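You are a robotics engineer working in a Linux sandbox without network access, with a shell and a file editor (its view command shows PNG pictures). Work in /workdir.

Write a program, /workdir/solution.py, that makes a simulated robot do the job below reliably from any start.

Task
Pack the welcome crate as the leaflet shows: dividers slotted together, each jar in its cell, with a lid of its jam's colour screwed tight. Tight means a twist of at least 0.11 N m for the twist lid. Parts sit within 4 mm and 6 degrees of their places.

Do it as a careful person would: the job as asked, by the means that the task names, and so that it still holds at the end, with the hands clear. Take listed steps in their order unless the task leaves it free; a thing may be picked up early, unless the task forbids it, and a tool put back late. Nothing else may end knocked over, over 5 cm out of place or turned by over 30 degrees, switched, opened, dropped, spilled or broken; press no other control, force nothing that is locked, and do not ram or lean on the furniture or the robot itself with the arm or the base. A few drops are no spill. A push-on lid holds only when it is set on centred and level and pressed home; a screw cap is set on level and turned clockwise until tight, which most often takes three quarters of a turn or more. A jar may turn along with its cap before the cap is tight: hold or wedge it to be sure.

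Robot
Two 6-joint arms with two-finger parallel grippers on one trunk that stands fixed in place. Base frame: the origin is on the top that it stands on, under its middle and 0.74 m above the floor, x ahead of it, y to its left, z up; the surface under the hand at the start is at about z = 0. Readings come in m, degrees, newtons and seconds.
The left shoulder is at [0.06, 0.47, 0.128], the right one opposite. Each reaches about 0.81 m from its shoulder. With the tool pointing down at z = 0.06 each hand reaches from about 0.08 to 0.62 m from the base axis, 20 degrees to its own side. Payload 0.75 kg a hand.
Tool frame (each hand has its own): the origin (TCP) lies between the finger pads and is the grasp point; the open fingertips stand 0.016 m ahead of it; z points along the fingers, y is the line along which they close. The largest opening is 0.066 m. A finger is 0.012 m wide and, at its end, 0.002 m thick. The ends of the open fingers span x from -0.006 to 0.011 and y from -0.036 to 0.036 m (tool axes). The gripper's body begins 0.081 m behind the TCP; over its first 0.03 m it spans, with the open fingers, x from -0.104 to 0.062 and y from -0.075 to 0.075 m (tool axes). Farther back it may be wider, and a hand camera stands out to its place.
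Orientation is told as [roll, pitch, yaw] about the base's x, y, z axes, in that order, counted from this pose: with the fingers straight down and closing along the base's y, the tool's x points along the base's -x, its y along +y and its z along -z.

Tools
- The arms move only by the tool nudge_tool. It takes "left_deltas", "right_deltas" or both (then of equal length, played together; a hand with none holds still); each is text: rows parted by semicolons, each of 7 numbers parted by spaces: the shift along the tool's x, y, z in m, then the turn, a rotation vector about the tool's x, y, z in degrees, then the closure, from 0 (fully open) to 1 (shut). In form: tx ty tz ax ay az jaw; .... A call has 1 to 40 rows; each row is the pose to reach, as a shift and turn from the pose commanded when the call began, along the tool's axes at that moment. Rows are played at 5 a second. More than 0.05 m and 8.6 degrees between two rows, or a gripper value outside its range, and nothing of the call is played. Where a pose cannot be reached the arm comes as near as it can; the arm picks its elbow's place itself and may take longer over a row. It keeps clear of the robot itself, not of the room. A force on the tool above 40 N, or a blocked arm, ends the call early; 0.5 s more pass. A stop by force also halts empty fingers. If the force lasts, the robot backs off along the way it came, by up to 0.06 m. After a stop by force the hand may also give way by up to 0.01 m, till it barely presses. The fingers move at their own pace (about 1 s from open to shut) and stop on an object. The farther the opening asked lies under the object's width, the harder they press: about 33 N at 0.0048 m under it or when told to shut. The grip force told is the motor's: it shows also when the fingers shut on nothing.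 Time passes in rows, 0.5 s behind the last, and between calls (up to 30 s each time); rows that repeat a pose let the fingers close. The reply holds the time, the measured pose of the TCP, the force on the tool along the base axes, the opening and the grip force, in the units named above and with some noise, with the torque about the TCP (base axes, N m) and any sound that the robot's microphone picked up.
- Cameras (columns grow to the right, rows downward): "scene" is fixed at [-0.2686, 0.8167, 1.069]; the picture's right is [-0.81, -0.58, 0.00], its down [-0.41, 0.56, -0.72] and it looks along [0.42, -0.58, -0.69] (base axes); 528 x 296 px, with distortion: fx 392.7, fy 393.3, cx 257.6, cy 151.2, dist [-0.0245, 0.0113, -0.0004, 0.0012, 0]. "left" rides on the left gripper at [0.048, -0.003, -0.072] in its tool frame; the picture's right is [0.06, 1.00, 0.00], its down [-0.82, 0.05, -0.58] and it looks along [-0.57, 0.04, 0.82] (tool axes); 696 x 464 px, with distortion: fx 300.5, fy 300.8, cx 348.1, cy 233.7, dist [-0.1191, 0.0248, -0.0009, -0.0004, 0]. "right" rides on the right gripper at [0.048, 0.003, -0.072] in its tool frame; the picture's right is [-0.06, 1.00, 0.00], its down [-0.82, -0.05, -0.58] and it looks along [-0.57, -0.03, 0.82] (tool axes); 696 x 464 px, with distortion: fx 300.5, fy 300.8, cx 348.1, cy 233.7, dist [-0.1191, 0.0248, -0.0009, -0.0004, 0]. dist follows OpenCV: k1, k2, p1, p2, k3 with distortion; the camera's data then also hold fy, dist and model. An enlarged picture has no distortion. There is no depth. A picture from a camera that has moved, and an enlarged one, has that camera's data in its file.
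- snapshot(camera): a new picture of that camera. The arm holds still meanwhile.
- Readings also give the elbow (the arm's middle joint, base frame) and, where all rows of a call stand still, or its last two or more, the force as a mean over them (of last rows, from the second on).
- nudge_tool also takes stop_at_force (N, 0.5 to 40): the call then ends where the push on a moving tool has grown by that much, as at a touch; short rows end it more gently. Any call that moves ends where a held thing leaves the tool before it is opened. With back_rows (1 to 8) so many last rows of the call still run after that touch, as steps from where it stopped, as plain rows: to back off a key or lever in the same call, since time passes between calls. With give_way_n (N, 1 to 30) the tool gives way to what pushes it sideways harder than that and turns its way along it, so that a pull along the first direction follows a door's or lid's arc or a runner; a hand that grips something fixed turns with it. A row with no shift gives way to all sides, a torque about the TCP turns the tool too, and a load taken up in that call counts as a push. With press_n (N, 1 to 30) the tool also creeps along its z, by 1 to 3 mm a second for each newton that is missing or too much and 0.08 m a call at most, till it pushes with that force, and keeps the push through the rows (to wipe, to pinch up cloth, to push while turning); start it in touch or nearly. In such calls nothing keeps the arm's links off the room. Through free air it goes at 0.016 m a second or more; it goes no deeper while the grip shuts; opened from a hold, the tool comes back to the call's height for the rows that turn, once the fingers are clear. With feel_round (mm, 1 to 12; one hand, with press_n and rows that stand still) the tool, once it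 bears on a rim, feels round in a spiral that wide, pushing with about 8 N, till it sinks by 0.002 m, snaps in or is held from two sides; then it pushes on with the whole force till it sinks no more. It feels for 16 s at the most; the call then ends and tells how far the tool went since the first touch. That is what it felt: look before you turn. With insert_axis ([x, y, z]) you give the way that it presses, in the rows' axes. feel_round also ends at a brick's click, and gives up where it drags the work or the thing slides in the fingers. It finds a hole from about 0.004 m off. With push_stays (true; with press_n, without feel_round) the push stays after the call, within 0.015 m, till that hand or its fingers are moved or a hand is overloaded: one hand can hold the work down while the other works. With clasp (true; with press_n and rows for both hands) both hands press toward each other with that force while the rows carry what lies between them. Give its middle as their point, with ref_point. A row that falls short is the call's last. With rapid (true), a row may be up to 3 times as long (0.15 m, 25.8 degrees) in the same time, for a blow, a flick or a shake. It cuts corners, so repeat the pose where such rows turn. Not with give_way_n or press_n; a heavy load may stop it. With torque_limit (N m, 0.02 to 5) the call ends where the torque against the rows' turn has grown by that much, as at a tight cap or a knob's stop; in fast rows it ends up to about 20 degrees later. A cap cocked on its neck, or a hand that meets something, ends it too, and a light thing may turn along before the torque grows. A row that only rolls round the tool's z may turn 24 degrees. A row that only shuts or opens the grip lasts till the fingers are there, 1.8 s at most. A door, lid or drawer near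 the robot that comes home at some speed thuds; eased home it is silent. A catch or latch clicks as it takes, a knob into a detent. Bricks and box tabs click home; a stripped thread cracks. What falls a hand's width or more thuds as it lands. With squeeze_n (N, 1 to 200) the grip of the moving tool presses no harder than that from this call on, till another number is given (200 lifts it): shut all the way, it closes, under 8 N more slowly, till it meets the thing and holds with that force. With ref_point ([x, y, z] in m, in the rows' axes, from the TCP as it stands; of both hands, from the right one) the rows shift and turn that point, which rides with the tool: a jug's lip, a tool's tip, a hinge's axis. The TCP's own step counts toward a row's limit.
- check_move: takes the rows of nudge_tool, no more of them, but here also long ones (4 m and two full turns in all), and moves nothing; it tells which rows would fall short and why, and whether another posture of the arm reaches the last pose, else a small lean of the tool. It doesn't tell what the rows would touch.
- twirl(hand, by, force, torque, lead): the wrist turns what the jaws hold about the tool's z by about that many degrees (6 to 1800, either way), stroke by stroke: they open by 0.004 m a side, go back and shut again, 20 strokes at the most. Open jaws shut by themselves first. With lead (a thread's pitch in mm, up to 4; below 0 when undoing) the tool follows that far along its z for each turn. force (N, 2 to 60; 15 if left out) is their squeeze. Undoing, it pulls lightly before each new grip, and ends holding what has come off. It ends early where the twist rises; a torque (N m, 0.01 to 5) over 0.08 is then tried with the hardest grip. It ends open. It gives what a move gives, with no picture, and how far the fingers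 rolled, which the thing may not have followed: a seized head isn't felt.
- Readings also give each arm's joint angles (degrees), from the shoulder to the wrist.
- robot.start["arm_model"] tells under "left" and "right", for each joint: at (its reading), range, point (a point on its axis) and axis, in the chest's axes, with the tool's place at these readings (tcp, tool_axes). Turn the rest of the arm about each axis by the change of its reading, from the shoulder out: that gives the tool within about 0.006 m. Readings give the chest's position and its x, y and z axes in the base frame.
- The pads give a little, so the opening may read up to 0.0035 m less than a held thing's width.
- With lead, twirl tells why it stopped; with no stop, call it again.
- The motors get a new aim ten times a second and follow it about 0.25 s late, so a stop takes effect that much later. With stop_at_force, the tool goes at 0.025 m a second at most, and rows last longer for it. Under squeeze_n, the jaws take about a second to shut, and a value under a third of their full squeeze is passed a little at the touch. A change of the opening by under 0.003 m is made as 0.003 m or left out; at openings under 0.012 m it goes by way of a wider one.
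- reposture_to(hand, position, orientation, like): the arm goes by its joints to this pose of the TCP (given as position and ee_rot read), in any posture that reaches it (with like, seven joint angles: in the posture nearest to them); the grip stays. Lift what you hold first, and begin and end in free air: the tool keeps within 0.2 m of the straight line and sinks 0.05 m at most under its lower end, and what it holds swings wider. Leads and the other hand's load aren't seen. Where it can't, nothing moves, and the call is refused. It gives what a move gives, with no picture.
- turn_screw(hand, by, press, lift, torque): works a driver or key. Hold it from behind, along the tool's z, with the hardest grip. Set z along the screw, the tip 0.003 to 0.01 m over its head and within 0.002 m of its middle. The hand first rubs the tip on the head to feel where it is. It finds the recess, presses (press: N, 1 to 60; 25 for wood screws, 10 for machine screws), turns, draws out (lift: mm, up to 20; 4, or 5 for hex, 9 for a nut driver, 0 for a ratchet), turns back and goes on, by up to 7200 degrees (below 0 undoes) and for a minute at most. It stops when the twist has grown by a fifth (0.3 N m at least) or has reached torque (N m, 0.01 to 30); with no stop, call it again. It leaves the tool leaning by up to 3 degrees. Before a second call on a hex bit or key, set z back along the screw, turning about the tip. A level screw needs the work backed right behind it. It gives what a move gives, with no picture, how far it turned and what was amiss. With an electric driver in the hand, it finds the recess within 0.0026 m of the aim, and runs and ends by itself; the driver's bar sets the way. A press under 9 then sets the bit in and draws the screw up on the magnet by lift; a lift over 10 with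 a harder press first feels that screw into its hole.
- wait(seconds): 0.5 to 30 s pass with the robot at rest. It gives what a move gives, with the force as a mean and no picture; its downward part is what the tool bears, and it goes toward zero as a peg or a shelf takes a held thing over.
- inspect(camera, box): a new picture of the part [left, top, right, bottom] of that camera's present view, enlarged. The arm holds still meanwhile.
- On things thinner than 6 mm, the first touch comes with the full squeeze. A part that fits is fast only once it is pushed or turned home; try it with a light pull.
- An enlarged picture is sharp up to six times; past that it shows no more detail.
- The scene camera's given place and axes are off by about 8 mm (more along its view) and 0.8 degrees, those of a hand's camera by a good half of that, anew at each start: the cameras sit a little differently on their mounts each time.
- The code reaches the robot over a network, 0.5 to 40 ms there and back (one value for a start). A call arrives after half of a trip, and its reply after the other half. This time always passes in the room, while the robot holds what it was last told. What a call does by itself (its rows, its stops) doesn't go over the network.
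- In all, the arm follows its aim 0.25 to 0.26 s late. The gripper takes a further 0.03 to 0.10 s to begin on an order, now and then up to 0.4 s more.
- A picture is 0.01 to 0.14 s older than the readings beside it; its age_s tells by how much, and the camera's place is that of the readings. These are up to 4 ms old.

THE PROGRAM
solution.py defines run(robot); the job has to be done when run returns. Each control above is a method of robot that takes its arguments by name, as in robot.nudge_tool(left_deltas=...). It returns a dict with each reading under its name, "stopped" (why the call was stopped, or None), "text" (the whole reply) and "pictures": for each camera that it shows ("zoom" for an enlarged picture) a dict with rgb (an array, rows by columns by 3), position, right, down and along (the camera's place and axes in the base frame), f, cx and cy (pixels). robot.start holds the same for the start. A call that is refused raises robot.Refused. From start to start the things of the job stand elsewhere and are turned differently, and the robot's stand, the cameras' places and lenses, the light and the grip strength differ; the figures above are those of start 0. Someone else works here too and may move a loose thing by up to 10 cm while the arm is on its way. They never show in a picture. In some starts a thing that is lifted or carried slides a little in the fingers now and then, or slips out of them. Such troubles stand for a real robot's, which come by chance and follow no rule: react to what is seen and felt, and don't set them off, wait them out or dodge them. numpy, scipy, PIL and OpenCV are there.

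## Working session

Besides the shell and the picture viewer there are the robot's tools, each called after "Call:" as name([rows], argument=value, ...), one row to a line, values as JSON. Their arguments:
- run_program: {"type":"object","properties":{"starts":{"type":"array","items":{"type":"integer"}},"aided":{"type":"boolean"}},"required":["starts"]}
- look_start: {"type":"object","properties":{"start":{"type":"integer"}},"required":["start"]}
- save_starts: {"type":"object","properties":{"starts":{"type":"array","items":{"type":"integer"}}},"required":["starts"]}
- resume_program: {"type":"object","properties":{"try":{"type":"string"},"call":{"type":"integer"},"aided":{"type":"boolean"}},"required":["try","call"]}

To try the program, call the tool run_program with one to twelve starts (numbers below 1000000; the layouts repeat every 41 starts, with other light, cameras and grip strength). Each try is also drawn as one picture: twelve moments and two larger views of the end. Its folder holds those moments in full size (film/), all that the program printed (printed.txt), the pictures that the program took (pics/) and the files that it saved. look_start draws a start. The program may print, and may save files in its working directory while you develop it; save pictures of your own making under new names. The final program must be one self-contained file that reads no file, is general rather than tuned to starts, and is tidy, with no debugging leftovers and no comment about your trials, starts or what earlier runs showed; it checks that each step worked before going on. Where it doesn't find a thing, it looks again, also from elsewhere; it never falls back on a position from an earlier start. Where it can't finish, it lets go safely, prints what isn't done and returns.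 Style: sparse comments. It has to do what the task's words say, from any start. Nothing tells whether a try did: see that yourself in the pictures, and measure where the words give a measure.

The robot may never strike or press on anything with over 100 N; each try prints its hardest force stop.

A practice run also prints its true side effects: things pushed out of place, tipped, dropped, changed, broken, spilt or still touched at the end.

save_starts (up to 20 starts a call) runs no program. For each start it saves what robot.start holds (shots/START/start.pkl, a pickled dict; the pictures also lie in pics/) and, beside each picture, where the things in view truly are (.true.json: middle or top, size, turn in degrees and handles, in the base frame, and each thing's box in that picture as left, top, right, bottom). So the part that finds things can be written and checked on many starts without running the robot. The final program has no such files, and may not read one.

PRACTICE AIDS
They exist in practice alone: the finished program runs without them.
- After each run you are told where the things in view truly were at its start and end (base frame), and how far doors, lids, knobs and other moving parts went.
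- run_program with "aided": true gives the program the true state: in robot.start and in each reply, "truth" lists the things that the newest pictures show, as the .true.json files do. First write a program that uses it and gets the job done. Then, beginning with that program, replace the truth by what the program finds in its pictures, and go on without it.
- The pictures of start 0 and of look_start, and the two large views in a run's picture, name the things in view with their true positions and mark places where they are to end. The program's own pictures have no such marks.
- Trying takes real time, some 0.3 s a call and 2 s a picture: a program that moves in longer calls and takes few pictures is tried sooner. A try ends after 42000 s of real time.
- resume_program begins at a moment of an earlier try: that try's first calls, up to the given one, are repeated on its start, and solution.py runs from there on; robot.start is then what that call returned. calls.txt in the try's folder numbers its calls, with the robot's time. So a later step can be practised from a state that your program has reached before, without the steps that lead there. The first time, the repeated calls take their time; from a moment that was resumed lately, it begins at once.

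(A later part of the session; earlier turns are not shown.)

Call:
run_program(starts=[153,154,155,156,157,158,159,160,161,162,163,164], aided=false)

```text
start 153: the program ran to its end; ended at 1110 s after 822 calls; force stops 0; side effects: none; picture: runs/052_start153/film.png
truly, at the start (base frame, m): welcome crate middle [0.343, -0.052, 0.023], turned -179.0 degrees; long divider middle [0.594, -0.225, 0.027], turned -63.0 degrees; short divider middle [0.558, -0.243, 0.027], turned -63.0 degrees; short divider middle [0.522, -0.261, 0.027], turned -63.0 degrees; small damson jam jar middle [0.167, -0.14, 0.033], turned -133.0 degrees; small damson jam jar middle [0.259, 0.284, 0.033], turned -160.0 degrees; small gooseberry jam jar middle [0.173, -0.013, 0.033], turned -50.0 degrees; small gooseberry jam jar middle [0.377, 0.172, 0.033], turned 21.0 degrees; small marmalade jar middle [0.446, 0.263, 0.033], turned 97.0 degrees; small marmalade jar middle [0.166, 0.161, 0.033], turned -12.0 degrees; twist lid middle [0.333, -0.391, 0.006], turned -66.0 degrees; twist lid middle [0.271, -0.305, 0.006], turned -133.0 degrees; twist lid middle [0.422, -0.45, 0.006], turned -59.0 degrees; twist lid middle [0.334, -0.21, 0.006], turned 27.0 degrees; twist lid middle [0.129, -0.267, 0.006], turned -71.0 degrees; twist lid middle [0.235, -0.472, 0.006], turned 100.0 degrees
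truly, at the end (base frame, m): welcome crate middle [0.341, -0.054, 0.023], turned -179.0 degrees; long divider middle [0.341, -0.054, 0.025], turned 1.0 degrees; short divider middle [0.372, -0.054, 0.025], turned 93.0 degrees; short divider middle [0.31, -0.055, 0.025], turned 91.0 degrees; small damson jam jar middle [0.404, -0.086, 0.039], turned 168.0 degrees; small damson jam jar middle [0.403, -0.022, 0.039], turned -53.0 degrees; small gooseberry jam jar middle [0.341, -0.087, 0.039], turned -100.0 degrees; small gooseberry jam jar middle [0.339, -0.021, 0.039], turned 131.0 degrees; small marmalade jar middle [0.28, -0.087, 0.039], turned -170.0 degrees; small marmalade jar middle [0.278, -0.024, 0.039], turned 89.0 degrees; twist lid middle [0.404, -0.086, 0.069], turned 160.0 degrees; twist lid middle [0.403, -0.022, 0.069], turned 18.0 degrees; twist lid middle [0.341, -0.087, 0.069], turned -164.0 degrees; twist lid middle [0.339, -0.021, 0.069], turned -124.0 degrees; twist lid middle [0.278, -0.024, 0.069], turned 120.0 degrees; twist lid middle [0.28, -0.087, 0.069], turned 9.0 degrees
The crate is packed.

start 154: the program ran to its end; ended at 1266 s after 962 calls; force stops 2, the hardest at 40 N; side effects: none; picture: runs/052_start154/film.png
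truly, at the start (base frame, m): welcome crate middle [0.337, -0.069, 0.023], turned -87.0 degrees; long divider middle [0.446, -0.338, 0.027], turned -95.0 degrees; short divider middle [0.406, -0.335, 0.027], turned -95.0 degrees; short divider middle [0.367, -0.331, 0.027], turned -95.0 degrees; small damson jam jar middle [0.081, 0.234, 0.033], turned 141.0 degrees; small damson jam jar middle [0.48, 0.114, 0.033], turned -33.0 degrees; small gooseberry jam jar middle [0.4, 0.454, 0.033], turned -162.0 degrees; small gooseberry jam jar middle [0.238, 0.122, 0.033], turned 144.0 degrees; small marmalade jar middle [0.366, 0.101, 0.033], turned -5.0 degrees; small marmalade jar middle [0.475, 0.024, 0.033], turned 54.0 degrees; twist lid middle [0.301, -0.36, 0.006], turned 169.0 degrees; twist lid middle [0.36, -0.226, 0.006], turned -105.0 degrees; twist lid middle [0.225, -0.375, 0.006], turned 95.0 degrees; twist lid middle [0.141, -0.037, 0.006], turned -14.0 degrees; twist lid middle [0.275, -0.217, 0.006], turned -88.0 degrees; twist lid middle [0.498, -0.187, 0.006], turned -133.0 degrees
truly, at the end (base frame, m): welcome crate middle [0.336, -0.07, 0.023], turned -87.0 degrees; long divider middle [0.336, -0.07, 0.025], turned -87.0 degrees; short divider middle [0.334, -0.039, 0.025], turned -177.0 degrees; short divider middle [0.337, -0.101, 0.025], turned -177.0 degrees; small damson jam jar middle [0.302, -0.009, 0.039], turned 18.0 degrees; small damson jam jar middle [0.364, -0.006, 0.039], turned -80.0 degrees; small gooseberry jam jar middle [0.304, -0.069, 0.039], turned -29.0 degrees; small gooseberry jam jar middle [0.367, -0.07, 0.039], turned 97.0 degrees; small marmalade jar middle [0.308, -0.133, 0.039], turned 137.0 degrees; small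 marmalade jar middle [0.371, -0.129, 0.039], turned 47.0 degrees; twist lid middle [0.364, -0.006, 0.069], turned 22.0 degrees; twist lid middle [0.302, -0.009, 0.069], turned 68.0 degrees; twist lid middle [0.304, -0.069, 0.069], turned -36.0 degrees; twist lid middle [0.367, -0.07, 0.069], turned 165.0 degrees; twist lid middle [0.308, -0.133, 0.069], turned 99.0 degrees; twist lid middle [0.371, -0.129, 0.069], turned 67.0 degrees
marmalade jar: the fingers missed the jar
The crate is packed.

start 155: the program ran to its end; ended at 1202 s after 847 calls; force stops 0; side effects: none; picture: runs/052_start155/film.png
truly, at the start (base frame, m): welcome crate middle [0.257, 0.237, 0.023], turned -85.0 degrees; long divider middle [0.526, -0.208, 0.027], turned -57.0 degrees; short divider middle [0.492, -0.23, 0.027], turned -57.0 degrees; short divider middle [0.459, -0.252, 0.027], turned -57.0 degrees; small damson jam jar middle [0.09, 0.202, 0.033], turned 8.0 degrees; small damson jam jar middle [0.333, 0.401, 0.033], turned 28.0 degrees; small gooseberry jam jar middle [0.201, 0.447, 0.033], turned -17.0 degrees; small gooseberry jam jar middle [0.432, 0.082, 0.033], turned -152.0 degrees; small marmalade jar middle [0.434, 0.462, 0.033], turned 128.0 degrees; small marmalade jar middle [0.422, 0.248, 0.033], turned -13.0 degrees; twist lid middle [0.203, -0.261, 0.006], turned 36.0 degrees; twist lid middle [0.128, -0.039, 0.006], turned 145.0 degrees; twist lid middle [0.268, 0.059, 0.006], turned -54.0 degrees; twist lid middle [0.034, -0.174, 0.006], turned 74.0 degrees; twist lid middle [0.284, -0.142, 0.006], turned -40.0 degrees; twist lid middle [0.392, -0.028, 0.006], turned 91.0 degrees
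truly, at the end (base frame, m): welcome crate middle [0.24, 0.036, 0.023], turned -56.0 degrees; long divider middle [0.241, 0.036, 0.025], turned -56.0 degrees; short divider middle [0.223, 0.061, 0.025], turned -146.0 degrees; short divider middle [0.258, 0.011, 0.025], turned -146.0 degrees; small damson jam jar middle [0.18, 0.071, 0.039], turned -1.0 degrees; small damson jam jar middle [0.231, 0.105, 0.039], turned -37.0 degrees; small gooseberry jam jar middle [0.266, 0.054, 0.039], turned -87.0 degrees; small gooseberry jam jar middle [0.216, 0.02, 0.039], turned 170.0 degrees; small marmalade jar middle [0.302, 0.001, 0.039], turned 61.0 degrees; small marmalade jar middle [0.249, -0.032, 0.039], turned -141.0 degrees; twist lid middle [0.18, 0.071, 0.069], turned -102.0 degrees; twist lid middle [0.231, 0.105, 0.069], turned -7.0 degrees; twist lid middle [0.266, 0.054, 0.069], turned 155.0 degrees; twist lid middle [0.216, 0.02, 0.069], turned -100.0 degrees; twist lid middle [0.302, 0.001, 0.069], turned 174.0 degrees; twist lid middle [0.249, -0.032, 0.069], turned -129.0 degrees
The crate is packed.

start 156: the program ran to its end; ended at 1228 s after 876 calls; force stops 0; side effects: none; picture: runs/052_start156/film.png
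truly, at the start (base frame, m): welcome crate middle [0.293, 0.059, 0.023], turned 25.0 degrees; long divider middle [0.5, -0.181, 0.027], turned -86.0 degrees; short divider middle [0.46, -0.184, 0.027], turned -86.0 degrees; short divider middle [0.42, -0.186, 0.027], turned -86.0 degrees; small damson jam jar middle [0.124, 0.288, 0.033], turned 69.0 degrees; small damson jam jar middle [0.381, 0.441, 0.033], turned -76.0 degrees; small gooseberry jam jar middle [0.299, 0.426, 0.033], turned 119.0 degrees; small gooseberry jam jar middle [0.277, 0.525, 0.033], turned -51.0 degrees; small marmalade jar middle [0.366, 0.206, 0.033], turned -173.0 degrees; small marmalade jar middle [0.299, 0.287, 0.033], turned 120.0 degrees; twist lid middle [0.08, -0.303, 0.006], turned -1.0 degrees; twist lid middle [0.198, -0.12, 0.006], turned 84.0 degrees; twist lid middle [0.125, 0.157, 0.006], turned -20.0 degrees; twist lid middle [0.272, -0.208, 0.006], turned 5.0 degrees; twist lid middle [0.08, -0.083, 0.006], turned 86.0 degrees; twist lid middle [0.134, -0.22, 0.006], turned -54.0 degrees
truly, at the end (base frame, m): welcome crate middle [0.272, -0.003, 0.023], turned -6.0 degrees; long divider middle [0.272, -0.003, 0.025], turned 174.0 degrees; short divider middle [0.242, 0.0, 0.025], turned -97.0 degrees; short divider middle [0.304, -0.006, 0.025], turned 85.0 degrees; small damson jam jar middle [0.208, -0.028, 0.039], turned 66.0 degrees; small damson jam jar middle [0.214, 0.035, 0.039], turned -163.0 degrees; small gooseberry jam jar middle [0.276, 0.027, 0.039], turned 63.0 degrees; small gooseberry jam jar middle [0.268, -0.035, 0.039], turned 105.0 degrees; small marmalade jar middle [0.337, 0.021, 0.039], turned 160.0 degrees; small marmalade jar middle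 [0.332, -0.041, 0.039], turned -130.0 degrees; twist lid middle [0.208, -0.028, 0.069], turned -168.0 degrees; twist lid middle [0.214, 0.035, 0.069], turned -77.0 degrees; twist lid middle [0.276, 0.027, 0.069], turned -145.0 degrees; twist lid middle [0.268, -0.035, 0.069], turned -132.0 degrees; twist lid middle [0.337, 0.021, 0.069], turned -117.0 degrees; twist lid middle [0.332, -0.041, 0.069], turned 136.0 degrees
The crate is packed.

start 157: the program ran to its end; ended at 1277 s after 914 calls; force stops 0; side effects: none; picture: runs/052_start157/film.png
truly, at the start (base frame, m): welcome crate middle [0.336, 0.003, 0.023], turned -104.0 degrees; long divider middle [0.554, -0.184, 0.027], turned -86.0 degrees; short divider middle [0.514, -0.187, 0.027], turned -86.0 degrees; short divider middle [0.474, -0.19, 0.027], turned -86.0 degrees; small damson jam jar middle [0.391, 0.397, 0.033], turned 12.0 degrees; small damson jam jar middle [0.367, 0.201, 0.033], turned 14.0 degrees; small gooseberry jam jar middle [0.209, 0.529, 0.033], turned -170.0 degrees; small gooseberry jam jar middle [0.214, 0.256, 0.033], turned -104.0 degrees; small marmalade jar middle [0.447, 0.172, 0.033], turned -100.0 degrees; small marmalade jar middle [0.128, 0.275, 0.033], turned -55.0 degrees; twist lid middle [0.444, -0.324, 0.006], turned -42.0 degrees; twist lid middle [0.155, -0.037, 0.006], turned -93.0 degrees; twist lid middle [0.251, -0.266, 0.006], turned -32.0 degrees; twist lid middle [0.078, 0.11, 0.006], turned -90.0 degrees; twist lid middle [0.302, -0.189, 0.006], turned 101.0 degrees; divider stand middle [0.514, -0.187, 0.01], turned -86.0 degrees
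truly, at the end (base frame, m): welcome crate middle [0.299, -0.002, 0.023], turned -178.0 degrees; long divider middle [0.298, -0.002, 0.025], turned -178.0 degrees; short divider middle [0.267, -0.003, 0.025], turned -88.0 degrees; short divider middle [0.33, -0.001, 0.025], turned 93.0 degrees; small damson jam jar middle [0.235, 0.027, 0.039], turned -58.0 degrees; small damson jam jar middle [0.236, -0.036, 0.039], turned -173.0 degrees; small gooseberry jam jar middle [0.298, 0.028, 0.039], turned 67.0 degrees; small gooseberry jam jar middle [0.3, -0.033, 0.039], turned -18.0 degrees; small marmalade jar middle [0.36, 0.03, 0.039], turned -141.0 degrees; small marmalade jar middle [0.362, -0.031, 0.039], turned 68.0 degrees; twist lid middle [0.235, 0.027, 0.069], turned -139.0 degrees; twist lid middle [0.236, -0.036, 0.069], turned -141.0 degrees; twist lid middle [0.298, 0.028, 0.069], turned 32.0 degrees; twist lid middle [0.3, -0.033, 0.069], turned 176.0 degrees; twist lid middle [0.36, 0.03, 0.069], turned 138.0 degrees; twist lid middle [0.362, -0.031, 0.069], turned -54.0 degrees
The crate is packed.

start 158: the program ran to its end; ended at 1142 s after 889 calls; force stops 2, the hardest at 40 N; side effects: none; picture: runs/052_start158/film.png
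truly, at the start (base frame, m): welcome crate middle [0.353, -0.019, 0.023], turned 57.0 degrees; long divider middle [0.514, -0.223, 0.027], turned -84.0 degrees; short divider middle [0.475, -0.227, 0.027], turned -84.0 degrees; short divider middle [0.435, -0.231, 0.027], turned -84.0 degrees; small damson jam jar middle [0.176, 0.107, 0.033], turned 67.0 degrees; small damson jam jar middle [0.394, 0.309, 0.033], turned -133.0 degrees; small gooseberry jam jar middle [0.385, 0.477, 0.033], turned -24.0 degrees; small gooseberry jam jar middle [0.304, 0.215, 0.033], turned -131.0 degrees; small marmalade jar middle [0.426, 0.172, 0.033], turned -126.0 degrees; small marmalade jar middle [0.123, 0.221, 0.033], turned 5.0 degrees; twist lid middle [0.331, -0.369, 0.006], turned -115.0 degrees; twist lid middle [0.216, -0.265, 0.006], turned 94.0 degrees; twist lid middle [0.052, -0.158, 0.006], turned -15.0 degrees; twist lid middle [0.139, -0.358, 0.006], turned 102.0 degrees; twist lid middle [0.19, -0.136, 0.006], turned 166.0 degrees; twist lid middle [0.068, 0.121, 0.006], turned -34.0 degrees
truly, at the end (base frame, m): welcome crate middle [0.272, -0.01, 0.023], turned -3.0 degrees; long divider middle [0.272, -0.01, 0.025], turned 177.0 degrees; short divider middle [0.241, -0.009, 0.025], turned -93.0 degrees; short divider middle [0.302, -0.012, 0.025], turned -90.0 degrees; small damson jam jar middle [0.209, -0.04, 0.039], turned 50.0 degrees; small damson jam jar middle [0.212, 0.024, 0.039], turned 159.0 degrees; small gooseberry jam jar middle [0.272, 0.02, 0.039], turned -111.0 degrees; small gooseberry jam jar middle [0.272, -0.042, 0.039], turned -49.0 degrees; small marmalade jar middle [0.335, 0.017, 0.039], turned -172.0 degrees; small marmalade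 jar middle [0.333, -0.043, 0.039], turned 4.0 degrees; twist lid middle [0.212, 0.024, 0.069], turned 144.0 degrees; twist lid middle [0.209, -0.04, 0.069], turned -37.0 degrees; twist lid middle [0.272, -0.042, 0.069], turned 175.0 degrees; twist lid middle [0.272, 0.02, 0.069], turned -65.0 degrees; twist lid middle [0.333, -0.043, 0.069], turned 13.0 degrees; twist lid middle [0.335, 0.017, 0.069], turned 178.0 degrees
damson jar: the jar has been moved
The crate is packed.

start 159: the program ran to its end; ended at 1240 s after 920 calls; force stops 0; side effects: none; picture: runs/052_start159/film.png
truly, at the start (base frame, m): welcome crate middle [0.342, 0.019, 0.023], turned 4.0 degrees; long divider middle [0.486, -0.267, 0.027], turned -109.0 degrees; short divider middle [0.448, -0.254, 0.027], turned -109.0 degrees; short divider middle [0.41, -0.241, 0.027], turned -109.0 degrees; small damson jam jar middle [0.215, -0.108, 0.033], turned -6.0 degrees; small damson jam jar middle [0.332, 0.417, 0.033], turned 173.0 degrees; small gooseberry jam jar middle [0.135, 0.335, 0.033], turned 124.0 degrees; small gooseberry jam jar middle [0.305, 0.217, 0.033], turned -140.0 degrees; small marmalade jar middle [0.4, 0.27, 0.033], turned 103.0 degrees; small marmalade jar middle [0.2, 0.223, 0.033], turned 179.0 degrees; twist lid middle [0.33, -0.119, 0.006], turned 14.0 degrees; twist lid middle [0.271, -0.328, 0.006], turned -8.0 degrees; twist lid middle [0.254, -0.209, 0.006], turned 49.0 degrees; twist lid middle [0.108, -0.207, 0.006], turned -114.0 degrees; twist lid middle [0.155, 0.101, 0.006], turned 165.0 degrees; twist lid middle [0.688, -0.099, 0.006], turned -11.0 degrees
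truly, at the end (base frame, m): welcome crate middle [0.286, 0.005, 0.023], turned 2.0 degrees; long divider middle [0.285, 0.005, 0.025], turned -178.0 degrees; short divider middle [0.254, 0.004, 0.025], turned -90.0 degrees; short divider middle [0.317, 0.007, 0.025], turned 92.0 degrees; small damson jam jar middle [0.225, -0.03, 0.039], turned -20.0 degrees; small damson jam jar middle [0.222, 0.032, 0.039], turned 87.0 degrees; small gooseberry jam jar middle [0.286, -0.026, 0.039], turned -16.0 degrees; small gooseberry jam jar middle [0.285, 0.034, 0.039], turned -174.0 degrees; small marmalade jar middle [0.347, 0.037, 0.039], turned 50.0 degrees; small marmalade jar middle [0.349, -0.025, 0.039], turned 11.0 degrees; twist lid middle [0.222, 0.032, 0.069], turned -156.0 degrees; twist lid middle [0.225, -0.03, 0.069], turned -134.0 degrees; twist lid middle [0.285, 0.034, 0.069], turned -103.0 degrees; twist lid middle [0.286, -0.026, 0.069], turned 63.0 degrees; twist lid middle [0.347, 0.037, 0.069], turned 14.0 degrees; twist lid middle [0.349, -0.025, 0.069], turned -80.0 degrees
marmalade jar: the jar has been moved
The crate is packed.

start 160: the program ran to its end; ended at 1139 s after 882 calls; force stops 0; side effects: none; picture: runs/052_start160/film.png
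truly, at the start (base frame, m): welcome crate middle [0.437, -0.065, 0.023], turned -5.0 degrees; long divider middle [0.451, -0.36, 0.027], turned -58.0 degrees; short divider middle [0.417, -0.381, 0.027], turned -58.0 degrees; short divider middle [0.383, -0.402, 0.027], turned -58.0 degrees; small damson jam jar middle [0.259, -0.101, 0.033], turned -70.0 degrees; small damson jam jar middle [0.233, 0.062, 0.033], turned -71.0 degrees; small gooseberry jam jar middle [0.43, 0.16, 0.033], turned -114.0 degrees; small gooseberry jam jar middle [0.56, 0.255, 0.033], turned 99.0 degrees; small marmalade jar middle [0.335, 0.128, 0.033], turned -172.0 degrees; small marmalade jar middle [0.169, 0.375, 0.033], turned -121.0 degrees; twist lid middle [0.428, -0.192, 0.006], turned -44.0 degrees; twist lid middle [0.293, -0.471, 0.006], turned -43.0 degrees; twist lid middle [0.122, -0.329, 0.006], turned 69.0 degrees; twist lid middle [0.302, -0.217, 0.006], turned -140.0 degrees; twist lid middle [0.256, -0.304, 0.006], turned 78.0 degrees; twist lid middle [0.115, -0.015, 0.006], turned -72.0 degrees
truly, at the end (base frame, m): welcome crate middle [0.258, -0.056, 0.023], turned -6.0 degrees; long divider middle [0.258, -0.055, 0.025], turned -6.0 degrees; short divider middle [0.228, -0.053, 0.025], turned 84.0 degrees; short divider middle [0.289, -0.058, 0.025], turned 85.0 degrees; small damson jam jar middle [0.193, -0.08, 0.039], turned -70.0 degrees; small damson jam jar middle [0.2, -0.018, 0.039], turned -56.0 degrees; small gooseberry jam jar middle [0.255, -0.087, 0.039], turned -170.0 degrees; small gooseberry jam jar middle [0.261, -0.024, 0.039], turned 29.0 degrees; small marmalade jar middle [0.324, -0.032, 0.039], turned -50.0 degrees; small marmalade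 jar middle [0.316, -0.094, 0.039], turned 59.0 degrees; twist lid middle [0.193, -0.08, 0.069], turned -166.0 degrees; twist lid middle [0.2, -0.018, 0.069], turned -112.0 degrees; twist lid middle [0.261, -0.024, 0.069], turned -93.0 degrees; twist lid middle [0.255, -0.087, 0.069], turned 80.0 degrees; twist lid middle [0.316, -0.094, 0.069], turned -71.0 degrees; twist lid middle [0.324, -0.032, 0.069], turned 168.0 degrees
damson jar: it slipped out of the fingers
The crate is packed.

start 161: the program ran to its end; ended at 1237 s after 890 calls; force stops 0; side effects: none; picture: runs/052_start161/film.png
truly, at the start (base frame, m): welcome crate middle [0.235, 0.154, 0.023], turned 28.0 degrees; long divider middle [0.398, -0.025, 0.027], turned -89.0 degrees; short divider middle [0.358, -0.026, 0.027], turned -89.0 degrees; short divider middle [0.318, -0.026, 0.027], turned -89.0 degrees; small damson jam jar middle [0.512, 0.4, 0.033], turned 75.0 degrees; small damson jam jar middle [0.273, 0.456, 0.033], turned 48.0 degrees; small gooseberry jam jar middle [0.367, 0.401, 0.033], turned 45.0 degrees; small gooseberry jam jar middle [0.137, 0.334, 0.033], turned -171.0 degrees; small marmalade jar middle [0.458, 0.189, 0.033], turned 24.0 degrees; small marmalade jar middle [0.266, 0.338, 0.033], turned 151.0 degrees; twist lid middle [0.073, 0.092, 0.006], turned 11.0 degrees; twist lid middle [0.546, -0.087, 0.006], turned 56.0 degrees; twist lid middle [0.453, -0.172, 0.006], turned -169.0 degrees; twist lid middle [0.274, -0.224, 0.006], turned -93.0 degrees; twist lid middle [0.286, -0.369, 0.006], turned -50.0 degrees; twist lid middle [0.089, -0.226, 0.006], turned -8.0 degrees
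truly, at the end (base frame, m): welcome crate middle [0.211, 0.053, 0.023], turned 87.0 degrees; long divider middle [0.211, 0.054, 0.025], turned -93.0 degrees; short divider middle [0.212, 0.084, 0.025], turned -3.0 degrees; short divider middle [0.209, 0.023, 0.025], turned 177.0 degrees; small damson jam jar middle [0.181, 0.118, 0.039], turned -7.0 degrees; small damson jam jar middle [0.245, 0.115, 0.039], turned -39.0 degrees; small gooseberry jam jar middle [0.242, 0.051, 0.039], turned -40.0 degrees; small gooseberry jam jar middle [0.18, 0.054, 0.039], turned 158.0 degrees; small marmalade jar middle [0.238, -0.009, 0.039], turned -21.0 degrees; small marmalade jar middle [0.177, -0.007, 0.039], turned 135.0 degrees; twist lid middle [0.245, 0.115, 0.069], turned 126.0 degrees; twist lid middle [0.181, 0.118, 0.069], turned -83.0 degrees; twist lid middle [0.242, 0.051, 0.069], turned 43.0 degrees; twist lid middle [0.18, 0.054, 0.069], turned 147.0 degrees; twist lid middle [0.238, -0.009, 0.069], turned -161.0 degrees; twist lid middle [0.177, -0.007, 0.069], turned -172.0 degrees
marmalade jar: it slipped out of the fingers
The crate is packed.

start 162: the program ran to its end; ended at 1293 s after 974 calls; force stops 1, the hardest at 40 N; side effects: none; picture: runs/052_start162/film.png
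truly, at the start (base frame, m): welcome crate middle [0.317, -0.058, 0.023], turned -97.0 degrees; long divider middle [0.525, -0.262, 0.027], turned -62.0 degrees; short divider middle [0.49, -0.281, 0.027], turned -62.0 degrees; short divider middle [0.454, -0.3, 0.027], turned -62.0 degrees; small damson jam jar middle [0.375, 0.108, 0.033], turned -56.0 degrees; small damson jam jar middle [0.484, 0.179, 0.033], turned 86.0 degrees; small gooseberry jam jar middle [0.203, 0.275, 0.033], turned -113.0 degrees; small gooseberry jam jar middle [0.334, 0.195, 0.033], turned 103.0 degrees; small marmalade jar middle [0.45, -0.035, 0.033], turned -92.0 degrees; small marmalade jar middle [0.193, 0.107, 0.033], turned 25.0 degrees; twist lid middle [0.241, -0.434, 0.006], turned -88.0 degrees; twist lid middle [0.312, -0.463, 0.006], turned -96.0 degrees; twist lid middle [0.126, -0.045, 0.006], turned 156.0 degrees; twist lid middle [0.155, -0.239, 0.006], turned 120.0 degrees; twist lid middle [0.371, -0.225, 0.006], turned 113.0 degrees; divider stand middle [0.49, -0.281, 0.01], turned -62.0 degrees
truly, at the end (base frame, m): welcome crate middle [0.315, -0.061, 0.023], turned -96.0 degrees; long divider middle [0.315, -0.062, 0.025], turned 84.0 degrees; short divider middle [0.318, -0.031, 0.025], turned -6.0 degrees; short divider middle [0.311, -0.093, 0.025], turned -8.0 degrees; small damson jam jar middle [0.291, 0.005, 0.039], turned -91.0 degrees; small damson jam jar middle [0.354, -0.003, 0.039], turned -123.0 degrees; small gooseberry jam jar middle [0.285, -0.056, 0.039], turned 45.0 degrees; small gooseberry jam jar middle [0.346, -0.065, 0.039], turned 59.0 degrees; small marmalade jar middle [0.277, -0.122, 0.039], turned -87.0 degrees; small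 marmalade jar middle [0.339, -0.126, 0.039], turned -1.0 degrees; twist lid middle [0.291, 0.005, 0.069], turned 164.0 degrees; twist lid middle [0.354, -0.003, 0.069], turned -157.0 degrees; twist lid middle [0.346, -0.065, 0.069], turned 22.0 degrees; twist lid middle [0.285, -0.056, 0.069], turned -58.0 degrees; twist lid middle [0.339, -0.126, 0.069], turned -14.0 degrees; twist lid middle [0.277, -0.122, 0.069], turned -30.0 degrees
damson lid: the lid has been moved
The crate is packed.

start 163: the program ran to its end; ended at 1168 s after 859 calls; force stops 0; side effects: none; picture: runs/052_start163/film.png
truly, at the start (base frame, m): welcome crate middle [0.29, -0.099, 0.023], turned 80.0 degrees; long divider middle [0.581, -0.308, 0.027], turned -51.0 degrees; short divider middle [0.55, -0.333, 0.027], turned -51.0 degrees; short divider middle [0.519, -0.359, 0.027], turned -51.0 degrees; small damson jam jar middle [0.471, 0.025, 0.033], turned 153.0 degrees; small damson jam jar middle [0.148, 0.339, 0.033], turned 68.0 degrees; small gooseberry jam jar middle [0.37, 0.201, 0.033], turned 61.0 degrees; small gooseberry jam jar middle [0.113, 0.041, 0.033], turned -57.0 degrees; small marmalade jar middle [0.239, 0.339, 0.033], turned -109.0 degrees; small marmalade jar middle [0.356, 0.417, 0.033], turned -140.0 degrees; twist lid middle [0.476, -0.199, 0.006], turned 71.0 degrees; twist lid middle [0.255, -0.279, 0.006], turned 125.0 degrees; twist lid middle [0.434, -0.461, 0.006], turned -112.0 degrees; twist lid middle [0.47, -0.093, 0.006], turned -170.0 degrees; twist lid middle [0.322, -0.438, 0.006], turned 23.0 degrees; twist lid middle [0.159, -0.173, 0.006], turned -15.0 degrees
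truly, at the end (base frame, m): welcome crate middle [0.289, -0.099, 0.023], turned 80.0 degrees; long divider middle [0.289, -0.099, 0.025], turned 80.0 degrees; short divider middle [0.294, -0.068, 0.025], turned -10.0 degrees; short divider middle [0.283, -0.13, 0.025], turned -9.0 degrees; small damson jam jar middle [0.268, -0.033, 0.039], turned 99.0 degrees; small damson jam jar middle [0.328, -0.043, 0.039], turned 179.0 degrees; small gooseberry jam jar middle [0.258, -0.095, 0.039], turned 159.0 degrees; small gooseberry jam jar middle [0.318, -0.105, 0.039], turned -97.0 degrees; small marmalade jar middle [0.247, -0.156, 0.039], turned 176.0 degrees; small marmalade jar middle [0.307, -0.167, 0.039], turned 99.0 degrees; twist lid middle [0.328, -0.043, 0.069], turned -83.0 degrees; twist lid middle [0.268, -0.033, 0.069], turned -30.0 degrees; twist lid middle [0.318, -0.105, 0.069], turned 151.0 degrees; twist lid middle [0.258, -0.095, 0.069], turned 58.0 degrees; twist lid middle [0.307, -0.167, 0.069], turned -84.0 degrees; twist lid middle [0.247, -0.156, 0.069], turned -141.0 degrees
The crate is packed.

start 164: the program ran to its end; ended at 1309 s after 970 calls; force stops 1, the hardest at 40 N; side effects: none; picture: runs/052_start164/film.png
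truly, at the start (base frame, m): welcome crate middle [0.311, -0.047, 0.023], turned -90.0 degrees; long divider middle [0.475, -0.341, 0.027], turned -120.0 degrees; short divider middle [0.44, -0.321, 0.027], turned -120.0 degrees; short divider middle [0.406, -0.301, 0.027], turned -120.0 degrees; small damson jam jar middle [0.429, 0.14, 0.033], turned -2.0 degrees; small damson jam jar middle [0.064, 0.159, 0.033], turned -18.0 degrees; small gooseberry jam jar middle [0.293, 0.218, 0.033], turned -13.0 degrees; small gooseberry jam jar middle [0.366, 0.404, 0.033], turned -49.0 degrees; small marmalade jar middle [0.456, 0.273, 0.033], turned 74.0 degrees; small marmalade jar middle [0.146, 0.279, 0.033], turned -87.0 degrees; twist lid middle [0.269, -0.264, 0.006], turned -151.0 degrees; twist lid middle [0.086, -0.319, 0.006], turned -24.0 degrees; twist lid middle [0.184, -0.332, 0.006], turned 131.0 degrees; twist lid middle [0.275, -0.408, 0.006], turned -84.0 degrees; twist lid middle [0.111, -0.03, 0.006], turned 168.0 degrees; twist lid middle [0.335, -0.484, 0.006], turned -179.0 degrees
truly, at the end (base frame, m): welcome crate middle [0.235, -0.033, 0.023], turned -94.0 degrees; long divider middle [0.235, -0.033, 0.025], turned -94.0 degrees; short divider middle [0.237, -0.002, 0.025], turned 175.0 degrees; short divider middle [0.232, -0.064, 0.025], turned 177.0 degrees; small damson jam jar middle [0.271, 0.027, 0.039], turned -164.0 degrees; small damson jam jar middle [0.21, 0.03, 0.039], turned -1.0 degrees; small gooseberry jam jar middle [0.204, -0.031, 0.039], turned 96.0 degrees; small gooseberry jam jar middle [0.264, -0.035, 0.039], turned 104.0 degrees; small marmalade jar middle [0.262, -0.098, 0.039], turned 31.0 degrees; small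 marmalade jar middle [0.2, -0.094, 0.039], turned 28.0 degrees; twist lid middle [0.21, 0.03, 0.069], turned 89.0 degrees; twist lid middle [0.271, 0.027, 0.069], turned 174.0 degrees; twist lid middle [0.204, -0.031, 0.069], turned 14.0 degrees; twist lid middle [0.264, -0.035, 0.069], turned 180.0 degrees; twist lid middle [0.262, -0.098, 0.069], turned 53.0 degrees; twist lid middle [0.2, -0.094, 0.069], turned 111.0 degrees
marmalade jar: the marmalade jar does not show where it was
marmalade jar: the marmalade jar does not show where it was
marmalade jar: the marmalade jar does not show where it was
The crate is packed.
```

```bash
cd /workdir && mkdir -p bak/052 && cp src/*.py solution.py bak/052/; ls runs/052_start153 runs/052_start153/film; ls runs/052_start153/pics | tail -5; tail -3 runs/052_start153/calls.txt | cut -c1-300; cat dev/score.py; grep -rl "truly" runs/052_start153 | head
```

```text
runs/052_start153:
calls.txt
film
film.png
pics
printed.txt
solution.py

runs/052_start153/film:
00_0s.png
01_35s.png
02_72s.png
03_142s.png
04_198s.png
05_274s.png
06_380s.png
07_522s.png
08_718s.png
09_838s.png
10_980s.png
11_1110s.png
860_right.png
864_right.json
864_right.png
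876_right.json
876_right.png
820 1105.0 s snapshot
821 1109.5 s nudge_tool
822 1110.2 s reposture_to
import sys,glob,pickle,re,numpy as np
for d in sorted(glob.glob(f'/workdir/runs/{sys.argv[1]}*')):
    L=[l for l in open(d+'/notes.txt') if '] done TRUE' in l]
    if not L: print(d[-12:],'nothing'); continue
    P=re.findall(r'(\w+)\((-?\d+),(-?\d+),(-?\d+)( y(-?\d+))?( t\d+)?\)',L[-1]); e={'der':[],'jar':[],'lid':[]}; yaw=0; odd=''
    for k,x,y,z,_,a,t in P:
        x,y,z=map(int,(x,y,z)); g=[(0,0),(31,0),(-31,0)] if k=='der' else [(i,j) for i in (0,62,-62) for j in (31,-31)]
        e[k].append(min(np.hypot(x-i,y-j) for i,j in g)); yaw=max(yaw,abs(int(a or 0)))
        if abs(z-{'der':25,'jar':39,'lid':69}[k])>0 or t: odd+=f' {k} z{z}{t}'
    turns=[]; on=[]
    for l in open(d+'/notes.txt'):
        m=re.search(r'rel (\d+)',l)
        if 'lid on' in l: r0=int(m.group(1)) if m else 0; turns.append(None); on.append(round(float(l.split('[')[2].split(']')[0].split()[2])))
        if '  tighten' in l and m: turns[-1]=(int(m.group(1))-r0)%360
    print(d[-12:],{k:(len(v),round(float(max(v or [0])),1)) for k,v in e.items()},'yaw',yaw,odd,turns,on,'rubs',open(d+'/notes.txt').read().count(' rub '))
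```

View /workdir/runs/052_start154/film.png

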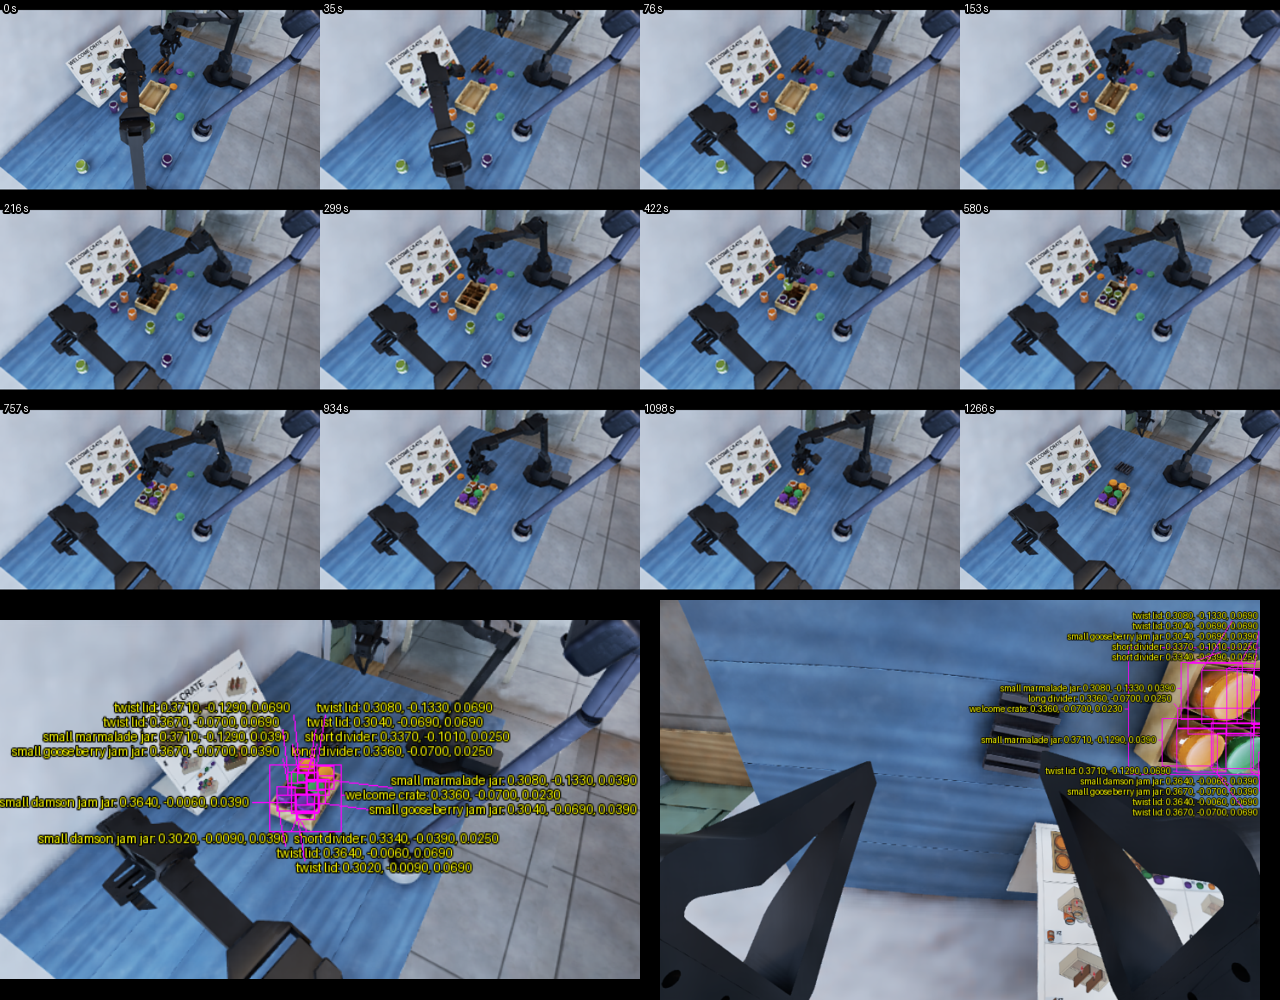

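```bash
cd /workdir && cat > dev/end052.txt <<'E'
153 341 -54 -179 | 341 -54 1 372 -54 93 310 -55 91 | 404 -86 403 -22 341 -87 339 -21 280 -87 278 -24
154 336 -70 -87 | 336 -70 -87 334 -39 -177 337 -101 -177 | 302 -9 364 -6 304 -69 367 -70 308 -133 371 -129
155 240 36 -56 | 241 36 -56 223 61 -146 258 11 -146 | 180 71 231 105 266 54 216 20 302 1 249 -32
156 272 -3 -6 | 272 -3 174 242 0 -97 304 -6 85 | 208 -28 214 35 276 27 268 -35 337 21 332 -41
157 299 -2 -178 | 298 -2 -178 267 -3 -88 330 -1 93 | 235 27 236 -36 298 28 300 -33 360 30 362 -31
158 272 -10 -3 | 272 -10 177 241 -9 -93 302 -12 -90 | 209 -40 212 24 272 20 272 -42 335 17 333 -43
159 286 5 2 | 285 5 -178 254 4 -90 317 7 92 | 225 -30 222 32 286 -26 285 34 347 37 349 -25
160 258 -56 -6 | 258 -55 -6 228 -53 84 289 -58 85 | 193 -80 200 -18 255 -87 261 -24 324 -32 316 -94
161 211 53 87 | 211 54 -93 212 84 -3 209 23 177 | 181 118 245 115 242 51 180 54 238 -9 177 -7
162 315 -61 -96 | 315 -62 84 318 -31 -6 311 -93 -8 | 291 5 354 -3 285 -56 346 -65 277 -122 339 -126
163 289 -99 80 | 289 -99 80 294 -68 -10 283 -130 -9 | 268 -33 328 -43 258 -95 318 -105 247 -156 307 -167
164 235 -33 -94 | 235 -33 -94 237 -2 175 232 -64 177 | 271 27 210 30 204 -31 264 -35 262 -98 200 -94
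E
cat > dev/endscore.py <<'E'
import sys, numpy as np
for l in open(sys.argv[1]):
    a,b,c=[np.array(p.split(),float) for p in l.split('|')]
    y=np.radians(a[3]); R=np.array([[np.cos(y),-np.sin(y)],[np.sin(y),np.cos(y)]])
    d=b.reshape(3,3); D=(d[:,:2]-a[1:3])@R; J=(c.reshape(6,2)-a[1:3])@R
    de=np.hypot(abs(D[:,0])-[0,31,31],D[:,1]); dy=(d[:,2]-a[3]-[0,90,90]+90)%180-90
    je=np.hypot(abs(J[:,0])-[62,62,0,0,62,62],abs(J[:,1])-31)
    print(int(a[0]),'div mm %.1f deg %.0f'%(de.max(),abs(dy).max()),'jar mm',je.round(1),'columns',(J[:,0]/62).round().astype(int))
E
python dev/endscore.py dev/end052.txt
python - <<'E'
import glob, cv2, numpy as np
T=[]
for d in sorted(glob.glob('/workdir/runs/052_*')):
    f=sorted(glob.glob(d+'/pics/*.png'),key=lambda s:int(s.split('/')[-1].split('_')[0]))[-1]
    im=cv2.imread(f); im=cv2.resize(im[0:330,130:570],(400,300)); cv2.putText(im,d[-3:],(5,22),0,.8,(255,255,255),2); T.append(im)
cv2.imwrite('/workdir/view/end052.png',np.vstack([np.hstack(T[i:i+4]) for i in (0,4,8)]))
E
```

```text
153 div mm 0.5 deg 2 jar mm [2.1 0.6 2.1 2.5 1.  0.5] columns [-1 -1  0  0  1  1]
154 div mm 0.6 deg 0 jar mm [0.7 0.5 2.8 1.6 0.6 1.5] columns [-1 -1  0  0  1  1]
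155 div mm 1.0 deg 0 jar mm [1.  0.3 0.7 2.2 1.9 0.7] columns [-1 -1  0  0  1  1]
156 div mm 1.2 deg 1 jar mm [1.1 0.8 1.1 1.4 0.4 1.7] columns [-1 -1  0  0  1  1]
157 div mm 1.0 deg 1 jar mm [1.  2.3 1.  0.1 1.2 0.2] columns [ 1  1  0  0 -1 -1]
158 div mm 1.0 deg 3 jar mm [2.3 0.4 1.9 1.9 0.9 1.4] columns [-1 -1  0  0  1  1]
159 div mm 1.0 deg 2 jar mm [1.9 2.1 1.1 2.  1.2 1.2] columns [-1 -1  0  0  1  1]
160 div mm 1.3 deg 1 jar mm [0.4 0.8 0.3 1.2 1.2 0.8] columns [-1 -1  0  0  1  1]
161 div mm 1.0 deg 0 jar mm [2.7 1.7 0.4 0.6 1.7 0.4] columns [ 1  1  0  0 -1 -1]
162 div mm 1.4 deg 2 jar mm [1.2 1.7 1.9 0.8 2.7 0.4] columns [-1 -1  0  0  1  1]
163 div mm 0.8 deg 1 jar mm [1.3 2.3 1.5 1.6 1.5 2.4] columns [ 1  1  0  0 -1 -1]
164 div mm 0.8 deg 1 jar mm [0.8 1.9 0.2 1.9 1.1 1.3] columns [-1 -1  0  0  1  1]
```

View /workdir/view/end052.png

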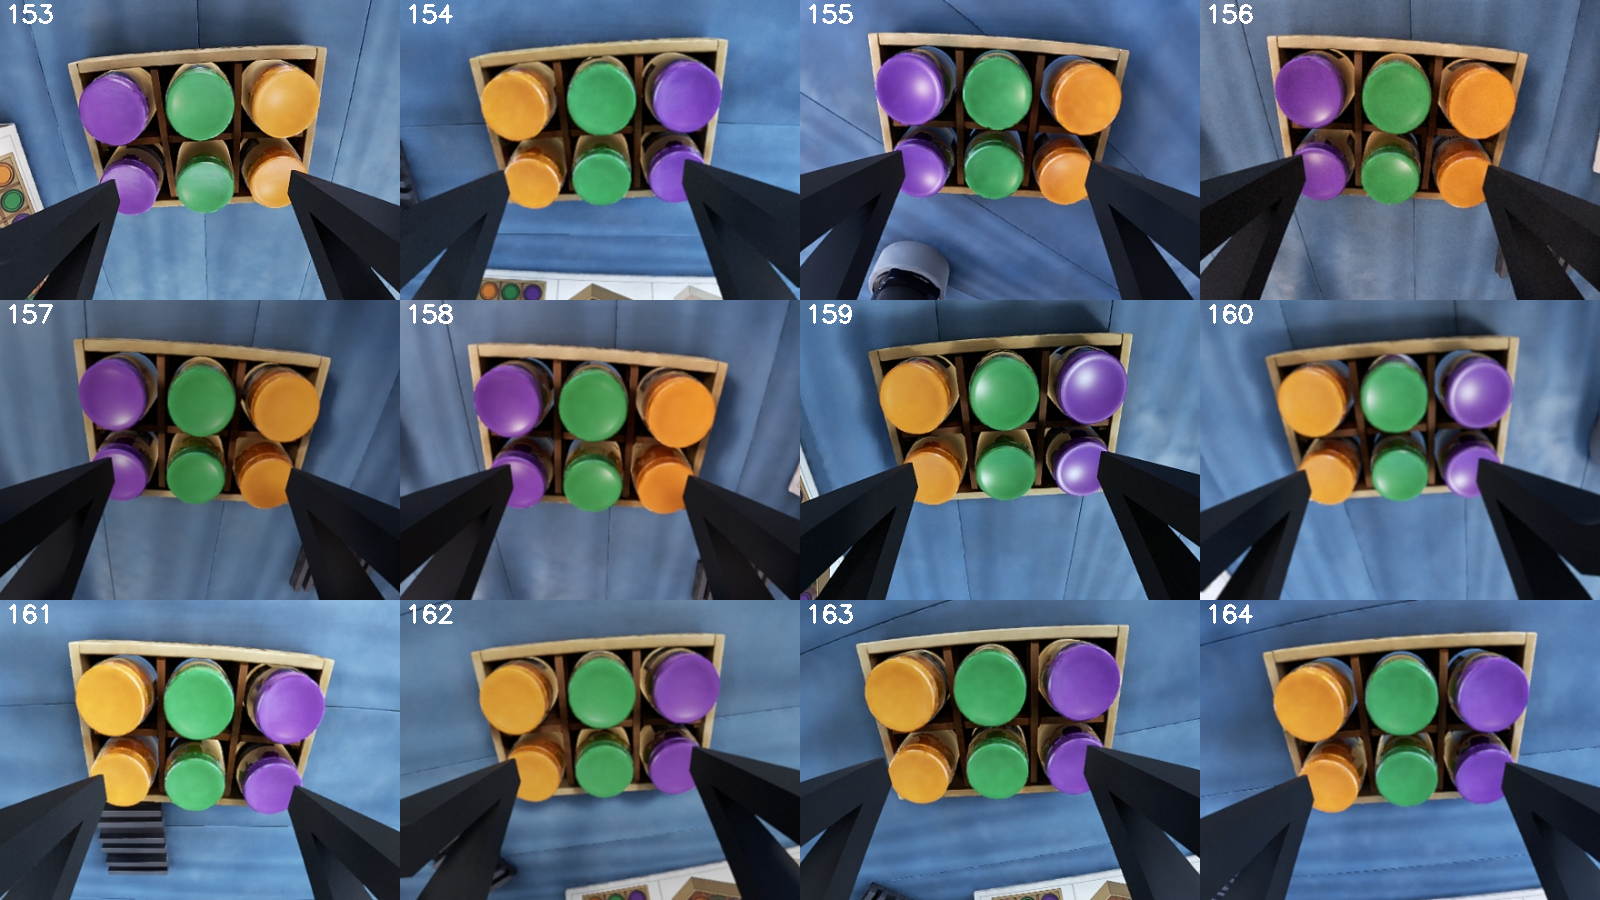

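```bash
cd /workdir; for s in 154 158 162 164; do echo == $s; awk '{$1="";$2="";$3=""; print}' runs/052_start$s/calls.txt | sort | uniq -c; done; ls runs/052_start164/pics/*.png | sed 's/.*\///' | tr '\n' ' '; echo; ls runs/052_start154/pics/*.png | sed 's/.*\///' | tr '\n' ' '; cat runs/052_start154/pics/$(ls runs/052_start154/pics | grep json | sed -n 60p)
```

```text
== 154
      1    check_move
    653    nudge_tool
     14    reposture_to
    106    snapshot
    188    wait
== 158
      6    check_move
    585    nudge_tool
     14    reposture_to
    101    snapshot
    183    wait
== 162
      4    check_move
    625    nudge_tool
     18    reposture_to
    114    snapshot
    213    wait
== 164
      3    check_move
    643    nudge_tool
     17    reposture_to
    113    snapshot
    194    wait
000_left.png 000_right.png 000_scene.png 012_left.png 015_left.png 019_left.png 023_left.png 026_left.png 030_left.png 037_right.png 041_right.png 044_right.png 048_right.png 051_right.png 055_right.png 060_right.png 064_right.png 079_right.png 082_right.png 098_right.png 1003_right.png 1007_right.png 1025_right.png 105_right.png 123_right.png 126_right.png 130_right.png 144_right.png 162_right.png 169_right.png 186_right.png 189_right.png 194_right.png 209_right.png 223_right.png 230_right.png 245_right.png 252_left.png 256_left.png 270_left.png 282_left.png 289_left.png 292_left.png 296_left.png 311_left.png 322_left.png 329_left.png 332_left.png 336_left.png 351_left.png 369_left.png 375_left.png 380_left.png 384_left.png 399_left.png 412_left.png 418_left.png 425_right.png 429_right.png 433_right.png 437_right.png 440_right.png 445_left.png 448_left.png 454_right.png 457_right.png 462_left.png 469_right.png 474_left.png 481_right.png 484_right.png 499_right.png 506_left.png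 510_left.png 521_left.png 535_left.png 542_left.png 546_left.png 550_left.png 560_left.png 576_left.png 582_left.png 588_right.png 592_right.png 600_right.png 605_right.png 652_right.png 657_right.png 661_right.png 673_right.png 676_right.png 716_right.png 720_right.png 724_right.png 737_right.png 742_right.png 787_right.png 790_right.png 794_right.png 805_right.png 810_right.png 850_right.png 854_right.png 858_right.png 870_right.png 875_right.png 908_right.png 913_right.png 917_right.png 928_right.png 932_right.png 972_right.png 975_right.png 978_right.png 982_right.png 986_right.png 
000_left.png 000_right.png 000_scene.png 012_left.png 016_left.png 019_left.png 023_left.png 028_left.png 031_left.png 038_right.png 042_right.png 046_right.png 049_right.png 053_right.png 057_right.png 062_right.png 066_right.png 080_right.png 084_right.png 1002_right.png 1018_right.png 101_right.png 108_right.png 127_right.png 131_right.png 136_right.png 150_right.png 154_right.png 170_right.png 176_right.png 194_right.png 198_right.png 202_right.png 214_right.png 231_right.png 238_right.png 253_right.png 258_left.png 262_left.png 273_left.png 288_left.png 294_left.png 299_left.png 303_left.png 315_left.png 330_left.png 336_left.png 342_right.png 345_right.png 358_right.png 374_right.png 381_right.png 387_left.png 391_left.png 407_left.png 418_left.png 425_left.png 431_right.png 436_right.png 461_right.png 464_right.png 482_right.png 497_right.png 503_right.png 506_right.png 510_right.png 522_right.png 534_right.png 540_right.png 545_right.png 549_right.png 559_right.png 563_right.png 610_right.png 613_right.png 617_right.png 628_right.png 633_right.png 686_right.png 690_right.png 694_right.png 705_right.png 709_right.png 745_right.png 750_right.png 754_right.png 765_right.png 769_right.png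 802_right.png 807_right.png 811_right.png 822_right.png 826_right.png 871_right.png 875_right.png 879_right.png 892_right.png 897_right.png 923_right.png 926_right.png 929_right.png 933_right.png 957_left.png 961_left.png 981_left.png 984_left.png 987_left.png 992_left.png 998_right.png {"position": [0.3596, 0.0875, 0.2316], "right": [0.6713, -0.741, -0.0157], "down": [-0.7114, -0.65, 0.2672], "along": [-0.2082, -0.1682, -0.9636], "f": 300.5, "cx": 348.1, "cy": 233.7, "fy": 300.8, "dist": [-0.1191, 0.0248, -0.0009, -0.0004, 0], "model": "radial", "age_s": 0.047}
```

```bash
cd /workdir && python - <<'E'
import cv2, numpy as np
T=[]
for s,n in [(164,x) for x in '425_right 429_right 433_right 437_right 440_right 445_left 448_left 454_right 457_right 462_left 469_right 474_left 481_right'.split()]+[(154,x) for x in '431_right 436_right 461_right'.split()]:
    im=cv2.resize(cv2.imread(f'runs/052_start{s}/pics/{n}.png'),(420,280)); cv2.putText(im,f'{s} {n}',(5,22),0,.7,(255,255,255),2); T.append(im)
cv2.imwrite('view/m.png',np.vstack([np.hstack(T[i:i+4]) for i in (0,4,8,12)]))
E
```

```text
(no output)
```

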